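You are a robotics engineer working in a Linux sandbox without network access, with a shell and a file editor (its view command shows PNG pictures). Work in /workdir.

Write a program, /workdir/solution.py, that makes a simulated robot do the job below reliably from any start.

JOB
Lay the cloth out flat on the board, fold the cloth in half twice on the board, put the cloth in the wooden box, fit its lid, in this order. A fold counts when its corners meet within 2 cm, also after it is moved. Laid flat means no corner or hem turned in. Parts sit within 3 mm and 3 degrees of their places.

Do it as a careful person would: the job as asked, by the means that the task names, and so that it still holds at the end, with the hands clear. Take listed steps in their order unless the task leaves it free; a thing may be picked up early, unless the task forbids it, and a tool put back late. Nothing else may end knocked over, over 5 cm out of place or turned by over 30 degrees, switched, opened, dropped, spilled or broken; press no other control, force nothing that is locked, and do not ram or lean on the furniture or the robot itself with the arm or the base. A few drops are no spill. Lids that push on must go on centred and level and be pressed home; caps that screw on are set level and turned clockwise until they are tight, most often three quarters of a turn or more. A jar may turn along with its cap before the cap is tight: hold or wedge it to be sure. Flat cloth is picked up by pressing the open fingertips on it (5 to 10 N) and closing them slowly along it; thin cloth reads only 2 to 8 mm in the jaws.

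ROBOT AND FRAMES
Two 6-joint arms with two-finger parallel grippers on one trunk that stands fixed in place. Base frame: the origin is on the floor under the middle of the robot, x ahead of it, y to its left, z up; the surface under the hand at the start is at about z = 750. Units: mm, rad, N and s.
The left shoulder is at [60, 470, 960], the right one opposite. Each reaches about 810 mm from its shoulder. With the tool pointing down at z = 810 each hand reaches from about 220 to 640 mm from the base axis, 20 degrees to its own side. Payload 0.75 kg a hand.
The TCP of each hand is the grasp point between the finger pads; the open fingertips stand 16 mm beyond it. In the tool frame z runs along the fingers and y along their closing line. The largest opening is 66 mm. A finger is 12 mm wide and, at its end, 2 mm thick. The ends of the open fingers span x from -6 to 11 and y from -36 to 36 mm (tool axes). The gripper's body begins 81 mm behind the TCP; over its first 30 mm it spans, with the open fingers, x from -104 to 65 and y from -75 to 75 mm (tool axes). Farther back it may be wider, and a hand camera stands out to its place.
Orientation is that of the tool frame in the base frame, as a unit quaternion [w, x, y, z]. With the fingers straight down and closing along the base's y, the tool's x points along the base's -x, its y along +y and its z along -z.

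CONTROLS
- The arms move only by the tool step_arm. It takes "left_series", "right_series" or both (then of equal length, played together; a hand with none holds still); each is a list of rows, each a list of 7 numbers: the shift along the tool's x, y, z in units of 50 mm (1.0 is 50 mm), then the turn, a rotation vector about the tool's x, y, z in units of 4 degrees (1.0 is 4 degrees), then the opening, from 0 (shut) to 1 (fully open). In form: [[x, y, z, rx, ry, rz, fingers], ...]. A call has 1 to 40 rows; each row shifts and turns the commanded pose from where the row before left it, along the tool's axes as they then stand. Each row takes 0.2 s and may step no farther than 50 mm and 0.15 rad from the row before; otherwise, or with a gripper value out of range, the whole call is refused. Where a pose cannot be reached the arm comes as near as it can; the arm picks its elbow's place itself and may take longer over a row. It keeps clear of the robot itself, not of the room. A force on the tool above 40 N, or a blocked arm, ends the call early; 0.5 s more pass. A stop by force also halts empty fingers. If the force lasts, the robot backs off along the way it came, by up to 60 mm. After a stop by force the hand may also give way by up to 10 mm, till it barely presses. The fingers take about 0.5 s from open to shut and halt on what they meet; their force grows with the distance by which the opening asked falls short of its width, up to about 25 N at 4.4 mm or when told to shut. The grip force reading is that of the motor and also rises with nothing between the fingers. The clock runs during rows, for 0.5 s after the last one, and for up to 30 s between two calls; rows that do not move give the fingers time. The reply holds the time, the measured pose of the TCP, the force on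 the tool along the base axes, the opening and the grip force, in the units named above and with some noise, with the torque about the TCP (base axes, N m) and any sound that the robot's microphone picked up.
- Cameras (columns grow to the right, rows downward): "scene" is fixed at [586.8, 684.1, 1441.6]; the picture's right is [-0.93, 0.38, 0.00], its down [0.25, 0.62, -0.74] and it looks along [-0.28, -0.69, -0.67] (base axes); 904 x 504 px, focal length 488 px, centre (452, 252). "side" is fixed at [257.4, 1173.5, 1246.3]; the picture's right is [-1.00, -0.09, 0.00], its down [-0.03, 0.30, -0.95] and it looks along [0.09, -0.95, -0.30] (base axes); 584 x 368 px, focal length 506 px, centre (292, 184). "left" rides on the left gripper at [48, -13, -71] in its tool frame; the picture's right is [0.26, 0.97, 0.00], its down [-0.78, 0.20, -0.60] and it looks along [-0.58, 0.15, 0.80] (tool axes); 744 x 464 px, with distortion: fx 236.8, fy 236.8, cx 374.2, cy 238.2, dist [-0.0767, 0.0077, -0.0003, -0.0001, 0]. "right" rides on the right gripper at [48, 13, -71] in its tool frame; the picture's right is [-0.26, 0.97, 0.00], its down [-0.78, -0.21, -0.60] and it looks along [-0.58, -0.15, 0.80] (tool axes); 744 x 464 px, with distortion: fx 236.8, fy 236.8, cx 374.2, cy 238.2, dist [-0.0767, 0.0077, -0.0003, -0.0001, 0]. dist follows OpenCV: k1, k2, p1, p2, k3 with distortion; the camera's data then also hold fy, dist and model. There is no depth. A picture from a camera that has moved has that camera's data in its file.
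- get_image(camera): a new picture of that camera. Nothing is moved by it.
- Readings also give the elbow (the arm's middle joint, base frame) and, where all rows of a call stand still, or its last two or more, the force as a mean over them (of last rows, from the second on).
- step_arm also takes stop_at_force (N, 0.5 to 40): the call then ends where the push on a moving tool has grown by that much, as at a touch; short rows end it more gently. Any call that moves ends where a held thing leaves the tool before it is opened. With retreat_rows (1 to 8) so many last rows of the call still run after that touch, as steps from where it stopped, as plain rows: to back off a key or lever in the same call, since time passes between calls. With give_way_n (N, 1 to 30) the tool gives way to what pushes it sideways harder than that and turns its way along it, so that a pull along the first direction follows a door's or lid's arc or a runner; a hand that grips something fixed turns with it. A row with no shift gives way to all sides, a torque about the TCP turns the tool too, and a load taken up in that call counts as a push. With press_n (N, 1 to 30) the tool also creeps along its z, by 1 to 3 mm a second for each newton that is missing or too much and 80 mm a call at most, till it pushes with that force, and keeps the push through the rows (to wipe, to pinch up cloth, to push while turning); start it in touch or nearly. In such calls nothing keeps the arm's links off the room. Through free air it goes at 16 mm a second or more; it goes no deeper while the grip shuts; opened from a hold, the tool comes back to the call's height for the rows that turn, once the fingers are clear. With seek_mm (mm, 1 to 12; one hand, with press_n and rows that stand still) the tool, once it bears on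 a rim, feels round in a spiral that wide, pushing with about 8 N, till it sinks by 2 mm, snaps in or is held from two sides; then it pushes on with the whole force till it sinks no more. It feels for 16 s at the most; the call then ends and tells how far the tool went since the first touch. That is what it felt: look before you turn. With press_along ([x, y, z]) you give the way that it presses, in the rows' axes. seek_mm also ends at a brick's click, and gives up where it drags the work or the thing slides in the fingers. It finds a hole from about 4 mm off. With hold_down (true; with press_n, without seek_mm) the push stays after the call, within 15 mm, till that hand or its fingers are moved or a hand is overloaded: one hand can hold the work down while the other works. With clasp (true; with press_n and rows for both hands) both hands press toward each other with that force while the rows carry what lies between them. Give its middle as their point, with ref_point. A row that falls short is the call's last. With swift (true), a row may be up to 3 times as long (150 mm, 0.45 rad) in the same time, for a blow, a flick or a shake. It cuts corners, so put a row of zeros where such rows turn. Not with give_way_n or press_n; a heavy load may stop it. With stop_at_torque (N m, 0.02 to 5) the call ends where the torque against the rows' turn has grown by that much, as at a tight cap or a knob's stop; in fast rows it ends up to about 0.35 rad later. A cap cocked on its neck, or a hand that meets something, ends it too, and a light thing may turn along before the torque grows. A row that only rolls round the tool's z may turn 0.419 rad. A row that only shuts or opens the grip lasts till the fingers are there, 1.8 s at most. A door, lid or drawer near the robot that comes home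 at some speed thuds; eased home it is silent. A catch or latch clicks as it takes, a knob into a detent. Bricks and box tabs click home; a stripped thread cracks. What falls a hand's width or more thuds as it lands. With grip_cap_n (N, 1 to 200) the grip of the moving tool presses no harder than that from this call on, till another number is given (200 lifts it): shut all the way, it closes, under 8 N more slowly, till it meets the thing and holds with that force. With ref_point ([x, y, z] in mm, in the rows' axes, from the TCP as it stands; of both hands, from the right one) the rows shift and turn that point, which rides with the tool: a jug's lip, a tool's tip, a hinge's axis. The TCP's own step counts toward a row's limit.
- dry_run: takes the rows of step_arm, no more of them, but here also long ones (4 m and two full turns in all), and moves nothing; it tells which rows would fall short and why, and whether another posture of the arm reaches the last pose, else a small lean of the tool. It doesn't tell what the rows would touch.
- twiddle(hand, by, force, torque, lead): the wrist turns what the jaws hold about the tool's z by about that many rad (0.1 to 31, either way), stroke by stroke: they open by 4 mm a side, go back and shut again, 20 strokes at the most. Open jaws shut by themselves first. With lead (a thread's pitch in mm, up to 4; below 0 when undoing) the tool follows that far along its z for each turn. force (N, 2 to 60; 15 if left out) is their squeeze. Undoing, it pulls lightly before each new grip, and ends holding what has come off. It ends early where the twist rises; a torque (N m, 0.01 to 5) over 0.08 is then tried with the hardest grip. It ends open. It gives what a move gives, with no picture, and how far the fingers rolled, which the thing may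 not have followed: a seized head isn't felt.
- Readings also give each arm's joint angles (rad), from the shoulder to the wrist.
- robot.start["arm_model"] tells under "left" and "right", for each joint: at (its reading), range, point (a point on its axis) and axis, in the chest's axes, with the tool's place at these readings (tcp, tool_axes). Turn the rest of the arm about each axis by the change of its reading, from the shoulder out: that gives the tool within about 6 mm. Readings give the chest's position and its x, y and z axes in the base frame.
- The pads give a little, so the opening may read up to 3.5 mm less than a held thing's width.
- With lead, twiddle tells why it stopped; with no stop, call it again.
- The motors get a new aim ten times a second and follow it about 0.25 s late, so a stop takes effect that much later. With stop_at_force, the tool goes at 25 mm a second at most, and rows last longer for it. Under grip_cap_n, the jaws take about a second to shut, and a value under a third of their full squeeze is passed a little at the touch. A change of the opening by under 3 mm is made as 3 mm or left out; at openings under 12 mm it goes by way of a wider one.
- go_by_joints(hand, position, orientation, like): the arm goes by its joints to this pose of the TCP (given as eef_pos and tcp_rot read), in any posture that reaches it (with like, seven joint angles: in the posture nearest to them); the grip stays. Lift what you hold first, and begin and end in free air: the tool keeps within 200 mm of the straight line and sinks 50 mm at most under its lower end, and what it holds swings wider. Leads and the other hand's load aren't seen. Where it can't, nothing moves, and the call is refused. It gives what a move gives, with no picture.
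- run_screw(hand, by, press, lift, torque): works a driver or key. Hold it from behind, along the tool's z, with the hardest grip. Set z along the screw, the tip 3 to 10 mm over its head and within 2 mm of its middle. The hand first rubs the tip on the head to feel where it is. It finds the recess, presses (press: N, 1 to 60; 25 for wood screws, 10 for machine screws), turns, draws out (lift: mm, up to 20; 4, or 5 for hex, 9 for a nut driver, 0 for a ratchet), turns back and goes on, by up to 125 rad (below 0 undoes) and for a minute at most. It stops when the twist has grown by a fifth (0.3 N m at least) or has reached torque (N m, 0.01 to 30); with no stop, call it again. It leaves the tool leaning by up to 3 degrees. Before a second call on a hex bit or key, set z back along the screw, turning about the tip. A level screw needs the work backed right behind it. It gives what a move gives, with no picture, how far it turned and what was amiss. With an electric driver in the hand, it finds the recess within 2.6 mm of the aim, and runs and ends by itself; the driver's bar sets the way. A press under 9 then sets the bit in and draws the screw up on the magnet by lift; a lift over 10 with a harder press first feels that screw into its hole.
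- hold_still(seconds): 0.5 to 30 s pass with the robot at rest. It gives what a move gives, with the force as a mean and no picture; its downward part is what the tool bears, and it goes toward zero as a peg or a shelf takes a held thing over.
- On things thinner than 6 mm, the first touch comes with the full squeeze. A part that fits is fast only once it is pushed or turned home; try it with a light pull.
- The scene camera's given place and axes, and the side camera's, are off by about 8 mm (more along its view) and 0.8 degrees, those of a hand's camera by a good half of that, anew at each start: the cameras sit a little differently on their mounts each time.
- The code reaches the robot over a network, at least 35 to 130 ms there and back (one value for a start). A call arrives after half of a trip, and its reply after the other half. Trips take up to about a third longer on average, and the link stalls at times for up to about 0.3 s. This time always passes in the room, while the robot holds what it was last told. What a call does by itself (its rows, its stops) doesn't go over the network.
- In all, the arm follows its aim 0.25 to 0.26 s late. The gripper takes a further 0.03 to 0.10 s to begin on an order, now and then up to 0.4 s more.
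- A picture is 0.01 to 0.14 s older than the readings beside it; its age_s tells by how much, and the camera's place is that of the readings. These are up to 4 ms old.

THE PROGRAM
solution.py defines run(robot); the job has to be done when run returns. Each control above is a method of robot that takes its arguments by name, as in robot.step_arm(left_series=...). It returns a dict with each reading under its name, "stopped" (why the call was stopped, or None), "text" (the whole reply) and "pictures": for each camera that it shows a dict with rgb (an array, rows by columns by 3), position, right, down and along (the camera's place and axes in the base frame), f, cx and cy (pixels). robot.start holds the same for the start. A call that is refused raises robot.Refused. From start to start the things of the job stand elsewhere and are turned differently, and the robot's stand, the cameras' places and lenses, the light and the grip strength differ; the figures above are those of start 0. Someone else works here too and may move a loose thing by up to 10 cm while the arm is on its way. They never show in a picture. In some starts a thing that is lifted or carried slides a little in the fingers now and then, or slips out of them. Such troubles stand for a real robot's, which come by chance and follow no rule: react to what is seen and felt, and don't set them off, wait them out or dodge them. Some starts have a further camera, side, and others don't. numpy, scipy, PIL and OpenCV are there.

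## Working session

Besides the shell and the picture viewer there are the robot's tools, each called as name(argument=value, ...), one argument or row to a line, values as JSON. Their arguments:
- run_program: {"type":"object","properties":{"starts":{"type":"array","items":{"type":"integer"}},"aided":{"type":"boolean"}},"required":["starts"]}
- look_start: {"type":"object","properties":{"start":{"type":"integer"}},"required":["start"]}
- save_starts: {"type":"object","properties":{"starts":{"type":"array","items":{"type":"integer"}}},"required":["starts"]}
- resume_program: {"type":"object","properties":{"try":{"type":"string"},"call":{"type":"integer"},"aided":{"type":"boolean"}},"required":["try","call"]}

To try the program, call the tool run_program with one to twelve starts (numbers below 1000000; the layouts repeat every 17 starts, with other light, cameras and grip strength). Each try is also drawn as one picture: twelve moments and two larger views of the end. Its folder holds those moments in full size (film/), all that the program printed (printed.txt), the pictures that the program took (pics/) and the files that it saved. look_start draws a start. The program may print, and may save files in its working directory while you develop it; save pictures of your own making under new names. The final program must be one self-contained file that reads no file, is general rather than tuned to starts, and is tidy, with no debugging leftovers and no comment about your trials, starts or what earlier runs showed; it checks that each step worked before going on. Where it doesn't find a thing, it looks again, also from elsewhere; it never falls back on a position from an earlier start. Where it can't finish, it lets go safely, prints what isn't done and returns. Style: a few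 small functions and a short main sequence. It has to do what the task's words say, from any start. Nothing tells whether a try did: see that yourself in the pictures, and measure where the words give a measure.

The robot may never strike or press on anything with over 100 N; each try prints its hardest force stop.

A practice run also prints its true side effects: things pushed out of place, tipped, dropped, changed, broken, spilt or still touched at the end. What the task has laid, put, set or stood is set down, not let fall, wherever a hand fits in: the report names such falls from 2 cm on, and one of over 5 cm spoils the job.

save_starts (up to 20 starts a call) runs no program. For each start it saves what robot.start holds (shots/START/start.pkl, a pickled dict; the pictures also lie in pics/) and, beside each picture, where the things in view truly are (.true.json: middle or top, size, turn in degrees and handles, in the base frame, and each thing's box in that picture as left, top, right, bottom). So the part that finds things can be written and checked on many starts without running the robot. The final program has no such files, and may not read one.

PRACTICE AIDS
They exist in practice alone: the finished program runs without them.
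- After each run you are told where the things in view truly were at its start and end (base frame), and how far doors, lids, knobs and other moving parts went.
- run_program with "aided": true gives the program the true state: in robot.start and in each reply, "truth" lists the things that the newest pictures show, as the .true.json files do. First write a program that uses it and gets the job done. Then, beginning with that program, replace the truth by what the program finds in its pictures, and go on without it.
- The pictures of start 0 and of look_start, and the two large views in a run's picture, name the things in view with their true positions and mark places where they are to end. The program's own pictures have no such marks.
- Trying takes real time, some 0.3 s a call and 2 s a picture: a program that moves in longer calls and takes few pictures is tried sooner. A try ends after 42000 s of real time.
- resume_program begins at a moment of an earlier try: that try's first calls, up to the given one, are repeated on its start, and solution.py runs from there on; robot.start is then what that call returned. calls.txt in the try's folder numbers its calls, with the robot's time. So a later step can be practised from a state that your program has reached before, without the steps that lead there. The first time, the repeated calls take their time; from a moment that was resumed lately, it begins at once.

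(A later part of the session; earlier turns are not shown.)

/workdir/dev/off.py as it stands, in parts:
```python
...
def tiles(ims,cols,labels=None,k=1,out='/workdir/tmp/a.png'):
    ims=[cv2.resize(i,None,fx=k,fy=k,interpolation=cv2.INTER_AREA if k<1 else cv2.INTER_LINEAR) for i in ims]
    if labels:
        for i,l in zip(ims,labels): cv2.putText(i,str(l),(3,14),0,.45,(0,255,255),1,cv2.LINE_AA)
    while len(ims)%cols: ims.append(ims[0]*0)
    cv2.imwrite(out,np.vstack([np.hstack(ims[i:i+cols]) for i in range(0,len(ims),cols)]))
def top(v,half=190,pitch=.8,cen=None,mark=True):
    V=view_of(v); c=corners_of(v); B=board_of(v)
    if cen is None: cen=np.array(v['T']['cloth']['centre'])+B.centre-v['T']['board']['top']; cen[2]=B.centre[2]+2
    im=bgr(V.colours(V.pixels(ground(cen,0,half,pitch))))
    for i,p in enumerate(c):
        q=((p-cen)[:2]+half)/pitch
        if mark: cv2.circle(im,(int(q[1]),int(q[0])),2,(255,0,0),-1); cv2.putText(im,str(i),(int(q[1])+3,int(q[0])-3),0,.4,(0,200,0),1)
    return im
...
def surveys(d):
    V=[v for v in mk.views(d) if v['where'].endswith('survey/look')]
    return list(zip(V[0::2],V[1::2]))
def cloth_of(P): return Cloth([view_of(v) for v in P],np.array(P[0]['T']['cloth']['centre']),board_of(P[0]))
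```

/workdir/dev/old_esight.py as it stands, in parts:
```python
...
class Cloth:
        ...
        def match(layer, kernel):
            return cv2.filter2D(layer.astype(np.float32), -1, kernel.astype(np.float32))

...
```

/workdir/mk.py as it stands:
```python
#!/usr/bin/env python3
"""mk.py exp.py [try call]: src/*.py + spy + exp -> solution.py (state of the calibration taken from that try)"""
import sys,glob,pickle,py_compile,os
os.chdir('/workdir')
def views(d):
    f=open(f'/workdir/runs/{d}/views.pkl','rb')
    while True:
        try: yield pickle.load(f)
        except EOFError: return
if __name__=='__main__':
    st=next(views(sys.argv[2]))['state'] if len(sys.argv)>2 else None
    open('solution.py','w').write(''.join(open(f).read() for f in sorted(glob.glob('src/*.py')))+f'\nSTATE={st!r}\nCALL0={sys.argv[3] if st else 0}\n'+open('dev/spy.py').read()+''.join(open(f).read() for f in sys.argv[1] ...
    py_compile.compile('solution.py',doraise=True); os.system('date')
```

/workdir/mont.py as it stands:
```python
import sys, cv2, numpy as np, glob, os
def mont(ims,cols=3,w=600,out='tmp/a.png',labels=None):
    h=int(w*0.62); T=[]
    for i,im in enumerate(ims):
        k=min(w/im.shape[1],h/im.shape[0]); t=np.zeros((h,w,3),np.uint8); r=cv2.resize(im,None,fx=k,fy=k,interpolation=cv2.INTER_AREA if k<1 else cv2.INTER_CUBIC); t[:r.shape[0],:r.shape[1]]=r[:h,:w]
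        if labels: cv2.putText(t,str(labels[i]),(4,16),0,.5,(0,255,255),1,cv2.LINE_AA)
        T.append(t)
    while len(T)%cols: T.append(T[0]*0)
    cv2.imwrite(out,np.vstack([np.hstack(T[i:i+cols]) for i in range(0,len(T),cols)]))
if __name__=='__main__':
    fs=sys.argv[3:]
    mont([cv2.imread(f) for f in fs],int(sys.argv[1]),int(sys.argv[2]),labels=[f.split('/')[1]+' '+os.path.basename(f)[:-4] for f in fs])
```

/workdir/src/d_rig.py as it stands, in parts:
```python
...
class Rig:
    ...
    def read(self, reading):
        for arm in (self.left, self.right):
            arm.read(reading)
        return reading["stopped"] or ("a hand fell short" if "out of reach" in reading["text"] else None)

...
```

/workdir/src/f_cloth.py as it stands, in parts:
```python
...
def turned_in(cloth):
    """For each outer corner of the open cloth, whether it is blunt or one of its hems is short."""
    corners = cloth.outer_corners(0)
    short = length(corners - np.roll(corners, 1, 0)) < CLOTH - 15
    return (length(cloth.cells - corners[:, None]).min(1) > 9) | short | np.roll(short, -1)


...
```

run_program(
  starts=[1,3,7,9,10,11,12,13,14,15,16],
  aided=true,
)

```text
start 1: the program ran to its end; ended at 400 s after 190 calls; force stops 0; side effects: none; picture: runs/080_start1/film.png
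truly, at the start (base frame, mm): cloth middle [465.0, 190.0, 755.0], its own corners [[426.0, 253.0, 739.0], [370.0, 185.0, 748.0], [577.0, 173.0, 739.0], [466.0, 266.0, 740.0]], 26% lying open; board top [434.0, -149.0, 744.0], turned -91.0 degrees; cloth box top [337.0, -497.0, 744.0], turned -91.0 degrees; wooden lid middle [604.0, -496.0, 760.0], turned 99.0 degrees; wooden box middle [337.0, -497.0, 760.0], turned -91.0 degrees
truly, at the end (base frame, mm): cloth middle [396.0, -20.0, 746.0], its own corners [[241.0, -100.0, 747.0], [548.0, -90.0, 750.0], [551.0, -94.0, 745.0], [237.0, -89.0, 745.0]], 51% lying open; board top [434.0, -149.0, 744.0], turned -91.0 degrees; cloth box top [337.0, -497.0, 744.0], turned -91.0 degrees; wooden lid middle [604.0, -496.0, 760.0], turned 99.0 degrees

start 3: the program ran to its end; ended at 869 s after 403 calls; force stops 1, the hardest at 40 N; side effects: none; picture: runs/080_start3/film.png
truly, at the start (base frame, mm): cloth middle [487.0, 199.0, 766.0], its own corners [[453.0, 255.0, 745.0], [396.0, 208.0, 755.0], [607.0, 171.0, 745.0], [484.0, 267.0, 747.0]], 25% lying open; board top [454.0, -141.0, 750.0], turned -91.0 degrees; cloth box top [360.0, -490.0, 750.0], turned -91.0 degrees; wooden lid middle [607.0, -522.0, 766.0], turned 91.0 degrees; wooden box middle [360.0, -490.0, 767.0], turned -91.0 degrees
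truly, at the end (base frame, mm): cloth middle [395.0, -16.0, 753.0], its own corners [[539.0, -89.0, 754.0], [540.0, -96.0, 753.0], [232.0, -81.0, 752.0], [243.0, -89.0, 761.0]], 49% lying open; board top [454.0, -141.0, 750.0], turned -91.0 degrees; cloth box top [360.0, -490.0, 750.0], turned -91.0 degrees; wooden lid middle [607.0, -522.0, 766.0], turned 91.0 degrees

start 7: the program ran to its end; ended at 499 s after 230 calls; force stops 0; side effects: none; picture: runs/080_start7/film.png
truly, at the start (base frame, mm): cloth middle [321.0, 296.0, 769.0], its own corners [[306.0, 359.0, 750.0], [242.0, 328.0, 757.0], [417.0, 240.0, 752.0], [363.0, 367.0, 752.0]], 25% lying open; board top [369.0, -66.0, 756.0], turned -90.0 degrees; cloth box top [282.0, -415.0, 755.0], turned -90.0 degrees; wooden lid middle [532.0, -469.0, 771.0], turned 93.0 degrees; wooden box middle [282.0, -415.0, 772.0], turned -90.0 degrees
truly, at the end (base frame, mm): cloth middle [377.0, 7.0, 758.0], its own corners [[222.0, -69.0, 758.0], [222.0, -64.0, 760.0], [512.0, -68.0, 759.0], [531.0, -63.0, 759.0]], 49% lying open; board top [369.0, -66.0, 756.0], turned -90.0 degrees; cloth box top [282.0, -415.0, 755.0], turned -90.0 degrees; wooden lid middle [532.0, -469.0, 771.0], turned 93.0 degrees; wooden box middle [282.0, -415.0, 772.0], turned -90.0 degrees

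start 9: the program ran to its end; ended at 390 s after 194 calls; force stops 0; side effects: none; picture: runs/080_start9/film.png
truly, at the start (base frame, mm): cloth middle [389.0, 301.0, 766.0], its own corners [[349.0, 350.0, 752.0], [296.0, 307.0, 751.0], [491.0, 280.0, 749.0], [386.0, 388.0, 749.0]], 29% lying open; board top [394.0, -67.0, 754.0], turned -89.0 degrees; cloth box top [312.0, -419.0, 754.0], turned -89.0 degrees; wooden lid middle [577.0, -407.0, 770.0], turned 165.0 degrees; wooden box middle [312.0, -419.0, 770.0], turned -89.0 degrees
truly, at the end (base frame, mm): cloth middle [392.0, 16.0, 757.0], its own corners [[551.0, -53.0, 763.0], [245.0, -60.0, 755.0], [236.0, -53.0, 759.0], [539.0, -56.0, 759.0]], 49% lying open; board top [394.0, -67.0, 754.0], turned -89.0 degrees; cloth box top [312.0, -419.0, 754.0], turned -89.0 degrees; wooden lid middle [577.0, -407.0, 770.0], turned 165.0 degrees; wooden box middle [312.0, -419.0, 770.0], turned -89.0 degrees

start 10: the program ran to its end; ended at 755 s after 370 calls; force stops 0; side effects: none; picture: runs/080_start10/film.png
truly, at the start (base frame, mm): cloth middle [356.0, 313.0, 757.0], its own corners [[331.0, 371.0, 740.0], [261.0, 323.0, 743.0], [468.0, 276.0, 736.0], [366.0, 385.0, 741.0]], 25% lying open; board top [402.0, -34.0, 741.0], turned -83.0 degrees; cloth box top [355.0, -392.0, 741.0], turned -83.0 degrees; wooden lid middle [625.0, -348.0, 757.0], turned -75.0 degrees; wooden box middle [355.0, -392.0, 758.0], turned -83.0 degrees
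truly, at the end (base frame, mm): cloth middle [389.0, -10.0, 746.0], its own corners [[239.0, -85.0, 742.0], [237.0, -76.0, 747.0], [489.0, -83.0, 744.0], [552.0, -82.0, 745.0]], 49% lying open; board top [402.0, -34.0, 741.0], turned -83.0 degrees; cloth box top [355.0, -392.0, 741.0], turned -83.0 degrees; wooden lid middle [625.0, -348.0, 757.0], turned -75.0 degrees; wooden box middle [355.0, -392.0, 758.0], turned -83.0 degrees

start 11: the program ran to its end; ended at 350 s after 160 calls; force stops 0; side effects: none; picture: runs/080_start11/film.png
truly, at the start (base frame, mm): cloth middle [427.0, 307.0, 763.0], its own corners [[422.0, 394.0, 749.0], [361.0, 345.0, 761.0], [510.0, 234.0, 749.0], [477.0, 372.0, 751.0]], 25% lying open; board top [431.0, -74.0, 754.0], turned -92.0 degrees; cloth box top [329.0, -421.0, 754.0], turned -92.0 degrees; wooden lid middle [579.0, -428.0, 770.0], turned -96.0 degrees; wooden box middle [329.0, -421.0, 770.0], turned -92.0 degrees; sage jar middle [790.0, -243.0, 795.0], turned -90.0 degrees; cassia jar middle [806.0, -330.0, 803.0], turned -111.0 degrees; orris jar middle [802.0, -429.0, 786.0], turned -104.0 degrees
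truly, at the end (base frame, mm): cloth middle [395.0, 12.0, 757.0], its own corners [[550.0, -64.0, 759.0], [544.0, -66.0, 758.0], [233.0, -50.0, 759.0], [239.0, -61.0, 757.0]], 50% lying open; board top [431.0, -74.0, 754.0], turned -92.0 degrees; cloth box top [329.0, -421.0, 754.0], turned -92.0 degrees; wooden lid middle [579.0, -428.0, 770.0], turned -96.0 degrees; wooden box middle [329.0, -421.0, 770.0], turned -92.0 degrees

start 12: the program ran to its end; ended at 672 s after 325 calls; force stops 0; side effects: none; picture: runs/080_start12/film.png
truly, at the start (base frame, mm): cloth middle [323.0, 285.0, 763.0], its own corners [[262.0, 338.0, 743.0], [244.0, 256.0, 755.0], [429.0, 312.0, 743.0], [314.0, 359.0, 743.0]], 22% lying open; board top [395.0, -81.0, 748.0], turned -85.0 degrees; cloth box top [337.0, -438.0, 748.0], turned -85.0 degrees; wooden lid middle [592.0, -428.0, 764.0], turned 179.0 degrees; wooden box middle [337.0, -438.0, 765.0], turned -85.0 degrees
truly, at the end (base frame, mm): cloth middle [422.0, -52.0, 751.0], its own corners [[287.0, -226.0, 751.0], [285.0, 86.0, 749.0], [559.0, 117.0, 756.0], [587.0, -190.0, 749.0]], 96% lying open; board top [395.0, -81.0, 748.0], turned -85.0 degrees; cloth box top [337.0, -438.0, 748.0], turned -85.0 degrees; wooden lid middle [592.0, -428.0, 764.0], turned 179.0 degrees; wooden box middle [337.0, -438.0, 765.0], turned -85.0 degrees

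start 13: the program ran to its end; ended at 644 s after 296 calls; force stops 0; side effects: none; picture: runs/080_start13/film.png
truly, at the start (base frame, mm): cloth middle [390.0, 260.0, 756.0], its own corners [[355.0, 322.0, 738.0], [307.0, 257.0, 745.0], [493.0, 251.0, 738.0], [411.0, 340.0, 740.0]], 24% lying open; board top [402.0, -98.0, 744.0], turned -87.0 degrees; cloth box top [328.0, -451.0, 743.0], turned -87.0 degrees; wooden lid middle [594.0, -451.0, 759.0], turned -84.0 degrees; wooden box middle [328.0, -451.0, 760.0], turned -87.0 degrees
truly, at the end (base frame, mm): cloth middle [406.0, -70.0, 746.0], its own corners [[571.0, -214.0, 749.0], [267.0, -232.0, 744.0], [252.0, 78.0, 751.0], [538.0, 97.0, 745.0]], 95% lying open; board top [402.0, -98.0, 744.0], turned -87.0 degrees; cloth box top [328.0, -451.0, 743.0], turned -87.0 degrees; wooden lid middle [594.0, -451.0, 759.0], turned -84.0 degrees; wooden box middle [328.0, -451.0, 760.0], turned -87.0 degrees

start 14: the program ran to its end; ended at 427 s after 198 calls; force stops 0; side effects: none; picture: runs/080_start14/film.png
truly, at the start (base frame, mm): cloth middle [447.0, 299.0, 765.0], its own corners [[394.0, 377.0, 748.0], [351.0, 290.0, 754.0], [552.0, 300.0, 748.0], [452.0, 386.0, 749.0]], 26% lying open; board top [450.0, -93.0, 754.0], turned -93.0 degrees; cloth box top [342.0, -438.0, 754.0], turned -93.0 degrees; wooden lid middle [626.0, -522.0, 770.0], turned -92.0 degrees; wooden box middle [342.0, -438.0, 770.0], turned -93.0 degrees
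truly, at the end (base frame, mm): cloth middle [400.0, 11.0, 756.0], its own corners [[544.0, -65.0, 756.0], [265.0, -54.0, 756.0], [238.0, -59.0, 754.0], [553.0, -63.0, 754.0]], 51% lying open; board top [450.0, -93.0, 754.0], turned -93.0 degrees; cloth box top [342.0, -438.0, 754.0], turned -93.0 degrees; wooden lid middle [626.0, -522.0, 770.0], turned -92.0 degrees

start 15: the program ran to its end; ended at 762 s after 354 calls; force stops 1, the hardest at 40 N; side effects: none; picture: runs/080_start15/film.png
truly, at the start (base frame, mm): cloth middle [402.0, 184.0, 750.0], its own corners [[368.0, 258.0, 733.0], [312.0, 191.0, 742.0], [514.0, 163.0, 733.0], [408.0, 263.0, 734.0]], 25% lying open; board top [374.0, -134.0, 738.0], turned -94.0 degrees; cloth box top [258.0, -473.0, 738.0], turned -94.0 degrees; wooden lid middle [501.0, -542.0, 754.0], turned -176.0 degrees; wooden box middle [258.0, -473.0, 755.0], turned -94.0 degrees
truly, at the end (base frame, mm): cloth middle [399.0, -10.0, 742.0], its own corners [[231.0, -66.0, 743.0], [541.0, -88.0, 740.0], [510.0, -83.0, 741.0], [254.0, -91.0, 740.0]], 49% lying open; board top [374.0, -134.0, 738.0], turned -94.0 degrees; cloth box top [258.0, -473.0, 738.0], turned -94.0 degrees; wooden lid middle [501.0, -542.0, 754.0], turned -176.0 degrees

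start 16: the program ran to its end; ended at 701 s after 339 calls; force stops 0; side effects: none; picture: runs/080_start16/film.png
truly, at the start (base frame, mm): cloth middle [297.0, 347.0, 752.0], its own corners [[270.0, 459.0, 736.0], [210.0, 374.0, 743.0], [396.0, 288.0, 736.0], [329.0, 430.0, 736.0]], 28% lying open; board top [384.0, -1.0, 741.0], turned -84.0 degrees; cloth box top [331.0, -359.0, 741.0], turned -84.0 degrees; wooden lid middle [613.0, -424.0, 757.0], turned -168.0 degrees; wooden box middle [331.0, -359.0, 757.0], turned -84.0 degrees
truly, at the end (base frame, mm): cloth middle [410.0, -1.0, 743.0], its own corners [[280.0, -175.0, 744.0], [250.0, 125.0, 753.0], [544.0, 176.0, 742.0], [572.0, -135.0, 742.0]], 95% lying open; board top [384.0, -1.0, 741.0], turned -84.0 degrees; cloth box top [331.0, -359.0, 741.0], turned -84.0 degrees; wooden lid middle [613.0, -424.0, 757.0], turned -168.0 degrees; wooden box middle [331.0, -359.0, 757.0], turned -84.0 degrees
```

```bash
cd /workdir && cat > ps <<'EOF'
#!/usr/bin/env python3
# ps RUN: very compact course of spreading
import sys,glob,re
for d in sorted(glob.glob(f'/workdir/runs/{sys.argv[1]}_*'),key=lambda d:int(d.split('start')[1])):
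    o=[];t=0
    for l in open(d+'/printed.txt'):
        m=re.match(r'#(\d+) t=(\d+)\S* real=\d+ (.*)',l)
        if not m:
            if l.strip() and not l.startswith(' '): o.append('!'+l.strip()[4:26].replace(' ','_'))
            continue
        n,t,s=m.groups()
        if s.startswith('flat?'): o.append(str(round(100*float(s.split()[1])))); last=n
        elif s.startswith('DO comb'): o.append('c'+s[8]+{'1':'f','-1':'n','1-1':'2'}[re.search(r'\[(.*?)\]',s).group(1).replace(' ','')])
        elif s.startswith('DO'): o.append(s.split()[1][:3].upper())
        elif s.startswith('check'): o.append(f'chk#{n}')
    print(d.split('start')[1]+':',*o,f't={t}')
EOF
chmod +x ps; ./ps 080
```

```text
1: 24 SHA 39 STR 54 STR 89 cr2 80 cl2 73 HEM 99 HEM chk#173 chk#184 chk#190 t=399
3: 20 SHA 26 STR 48 STR 93 !ped_in_row_12_(left_ha 92 SLI cl2 83 HEM 96 SLI cl2 !g_on_from_the_pose_as_ 87 HEM 95 SLI crf 89 cl2 82 HEM 94 SLI crn 85 cln 76 HEM 99 HEM chk#385 chk#396 chk#402 t=869
7: 13 SHA 21 STR 58 STR 87 crf 83 cl2 70 HEM 97 cl2 85 HEM 99 HEM chk#213 chk#224 chk#230 t=498
9: 27 SHA 28 STR 26 STR 26 !nd_lost_its_hold 18 SHA 45 STR 67 HEM 96 HEM chk#177 chk#188 chk#194 t=389
10: 22 SHA 28 STR 50 STR 41 STR 94 SLI cl2 83 HEM 95 SLI cr2 82 HEM 98 SLI crn 84 HEM 90 TUR SLI cr2 85 !cloth_is_out_of_reach 85 HEM 97 HEM chk#353 chk#364 chk#370 t=754
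11: 23 SHA 46 STR 55 STR 91 TUR HEM 98 HEM chk#143 chk#154 chk#160 t=349
12: 19 SHA 23 STR 47 STR 93 SLI crf 84 clf 79 HEM 96 SLI crf 86 HEM 96 SLI crf 86 cl2 76 HEM 99 SLI crf 87 HEM 96 !_path>.Trouble:_the_cl t=671
13: 22 SHA 22 STR 42 STR 84 TUR SLI cr2 80 cl2 70 HEM 90 cl2 72 HEM 94 cl2 82 HEM 97 cl2 82 HEM 96 !_path>.Trouble:_the_cl t=644
14: 24 SHA 33 !fingers_did_not_catch_ 28 SHA 29 STR 67 HEM 98 SLI crf 86 HEM 98 HEM chk#181 chk#192 chk#198 t=427
15: 23 SHA 20 SHA 40 STR 48 STR 92 !ped_in_row_10_(left_ha 93 HEM 96 SLI crf 82 clf 75 HEM 93 SLI crn 82 cln 71 HEM 94 cl2 !g_on_from_the_pose_as_ 78 HEM 96 HEM chk#336 chk#347 chk#353 t=762
16: 22 SHA 29 STR 44 STR 75 HEM 83 TUR SLI cr2 !g_on_from_the_pose_as_ 75 !cloth_is_out_of_reach 75 HEM 94 TUR SLI cr2 !g_on_from_the_pose_as_ 86 !cloth_is_out_of_reach 87 HEM 99 clf 85 HEM 90 TUR SLI cr2 !g_on_from_the_pose_as_ 85 !cloth_is_out_of_reach 85 HEM 97 !_path>.Trouble:_the_cl t=701
```

```bash
cd /workdir
for s in 3 15; do grep -B7 -A4 "topped in row" runs/080_start$s/log.txt | cut -c1-190 | head -14; done; cat > tmp/y3.py <<'EOF'
"""y3.py RUN starts lo hi [pitch cols]: survey tiles whose lies_open is within lo..hi, taken in a given function"""
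exec(open('/workdir/dev/off.py').read())
ims=[];L=[]; A=sys.argv+[None]*4
for s in A[2].split(','):
    for P in surveys(f'{A[1]}_start{s}'):
        if not(float(A[3])<=P[0]['T']['cloth']['lies_open']<=float(A[4]) and P[0]['where'].startswith(A[5])): continue
        a,b=(top(v,190,float(A[6] or 1.4),mark=False) for v in P); h=a.shape[1]//2; a[:,:h]=b[:,:h]
        ims.append(np.ascontiguousarray(a[::-1,::-1])); L.append(f"{s} #{P[1]['n']} {P[0]['T']['cloth']['lies_open']} "+''.join('.X'[int(k)] for k in turned_in(cloth_of(P))))
        if A[8]: break
tiles(ims,int(A[7] or 7),L,1)
EOF
python3 tmp/y3.py 080 3,10,12,13,15,16 .93 1 spread/find_cloth
```

```text
     l [356.3 108.7 756.9] e=[ 1.4  0.1 -0. ] F=[1.2, -1.1, 2.7] w=65.9 g=0.1 lean=6 tilt=-0.1 face=-4
     r [ 400.1 -112.1  758.6] e=[ 0.5 -0.2  1.7] F=[1.3, 0.1, 2.8] w=65.9 g=0.1 lean=6 tilt=-0.1 face=-29
     cloth [[314, -45, 768], [365, -125, 763], [324, 106, 745], [375, 66, 784]] open=0.27 top=801.0
37  spread/stretch_out/pinch/press t=74.5 
     l [357.7 106.8 747.4] e=[ 2.7 -1.8 -9.4] F=[-2.4, 3.2, 10.2] w=65.2 g=0.2 lean=6 tilt=-0.5 face=-4
     r [ 402.3 -111.4  747.1] e=[ 2.8  0.5 -9.7] F=[-2.9, -3.6, 10.8] w=65.5 g=0.1 lean=6 tilt=0.5 face=-29
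     cloth [[315, -46, 770], [365, -125, 762], [327, 99, 745], [387, 66, 789]] open=0.26 top=801.0
38  spread/stretch_out/pinch/press t=77.2 stopped in row 9 (left hand): the held thing left the tool; the commanded pose is now the measured one
     l [356.5 109.8 742.4] e=[-1.2  3.  -5.1] F=[0.0, 0.8, 4.5] w=28.7 g=0.1 lean=6 tilt=0.1 face=-4
     r [ 403.5 -107.8  748.5] e=[1.1 3.6 1.4] F=[-2.9, -4.8, 0.5] w=30.8 g=0.1 lean=6 tilt=1.2 face=-29
     cloth [[315, -45, 770], [363, -126, 761], [342, 107, 768], [421, 64, 773]] open=0.27 top=801.0
39  spread/stretch_out/pinch/press t=83.2 
--
62  spread/stretch_out/pinch t=120.3 
     r [ 540.7 -188.1  846.2] e=[ 1.4 -0.6 -0.3] F=[-10.8, -5.6, 0.4] w=66.0 g=0.1 lean=6 tilt=-0.4 face=103
75  spread/stretch_out/pinch t=151.3 
     l [356.9   4.4 743.6] e=[ 0.1 -0.2  0.1] F=[-1.1, 1.8, 2.0] w=65.6 g=0.0 lean=6 tilt=-0.0 face=7
     r [ 538.3 -188.6  743.7] e=[-1.  -1.1  0.2] F=[-9.6, -4.9, 1.9] w=66.0 g=0.0 lean=6 tilt=0.4 face=103
76  spread/stretch_out/pinch/press t=153.5 
     l [356.8   4.1 734.6] e=[ 0.  -0.6 -8.9] F=[-3.7, 5.6, 12.1] w=66.0 g=2.0 lean=6 tilt=-0.1 face=7
     r [ 540.2 -187.4  734.1] e=[ 0.9  0.1 -9.4] F=[-10.8, -5.3, 10.6] w=65.1 g=0.1 lean=6 tilt=0.0 face=103
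77  spread/stretch_out/pinch/press t=155.8 stopped in row 8 (left hand): the held thing left the tool; the commanded pose is now the measured one
     l [358.2   5.9 735.9] e=[1.3 1.8 1.3] F=[1.6, -2.7, 0.3] w=32.0 g=0.0 lean=6 tilt=0.1 face=7
     r [ 540.6 -186.3  735.2] e=[0.5 1.1 1.1] F=[0.9, -0.4, -0.2] w=34.2 g=0.0 lean=6 tilt=-0.2 face=103
     cloth [[532, 228, 749], [355, 22, 747], [540, -198, 742], [339, 11, 749]] open=0.49 top=758.0
78  spread/stretch_out/pinch/press t=158.4 
--
     r [ 413.9 -108.1  739.8] e=[  0.6   1.3 -12.7] F=[-3.3, -3.3, 8.2] w=65.8 g=0.0 lean=20 tilt=0.2 face=4
```

View /workdir/tmp/a.png

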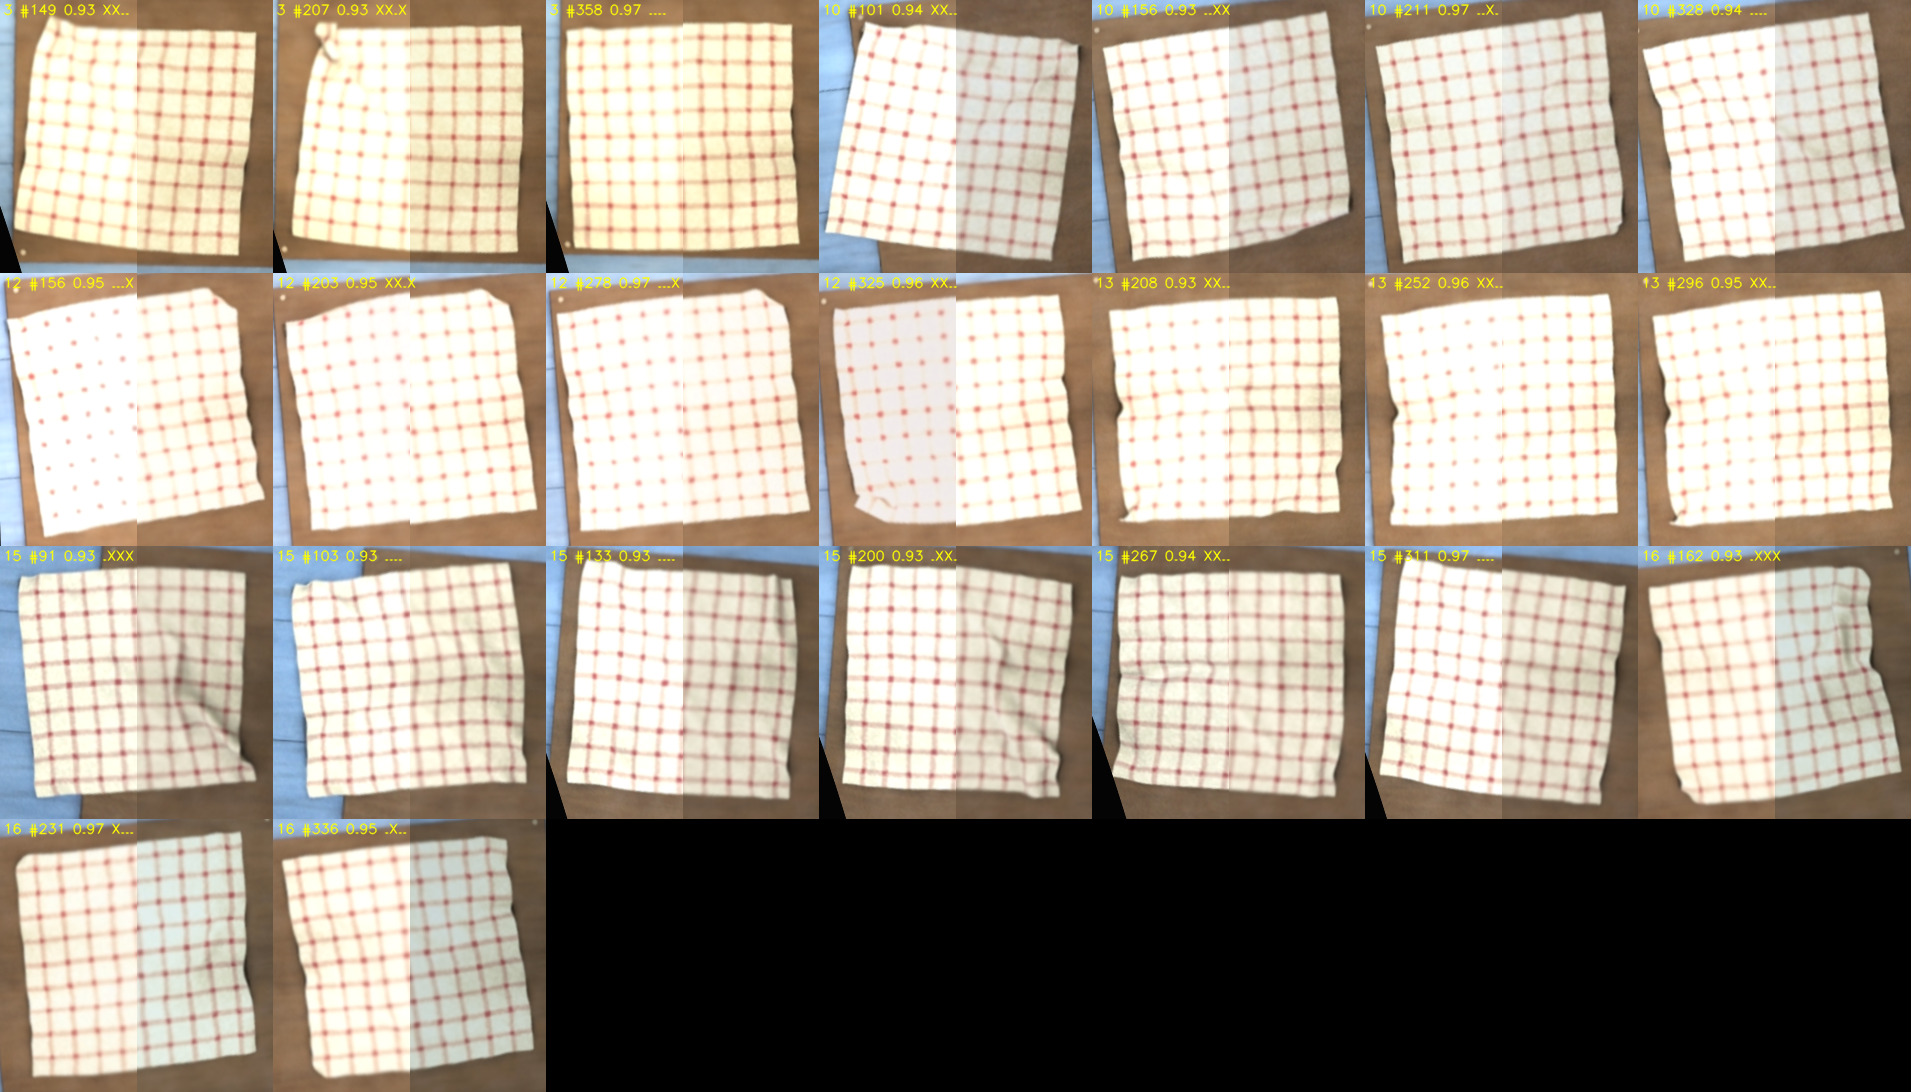

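```bash
cd /workdir && wc -l src/*.py
```

```text
   82 src/a_head.py
  130 src/b_arm.py
  131 src/c_view.py
  157 src/d_rig.py
  116 src/e_sight.py
  330 src/f_cloth.py
   75 src/g_fold.py
  107 src/h_box.py
   51 src/i_main.py
 1179 total
```

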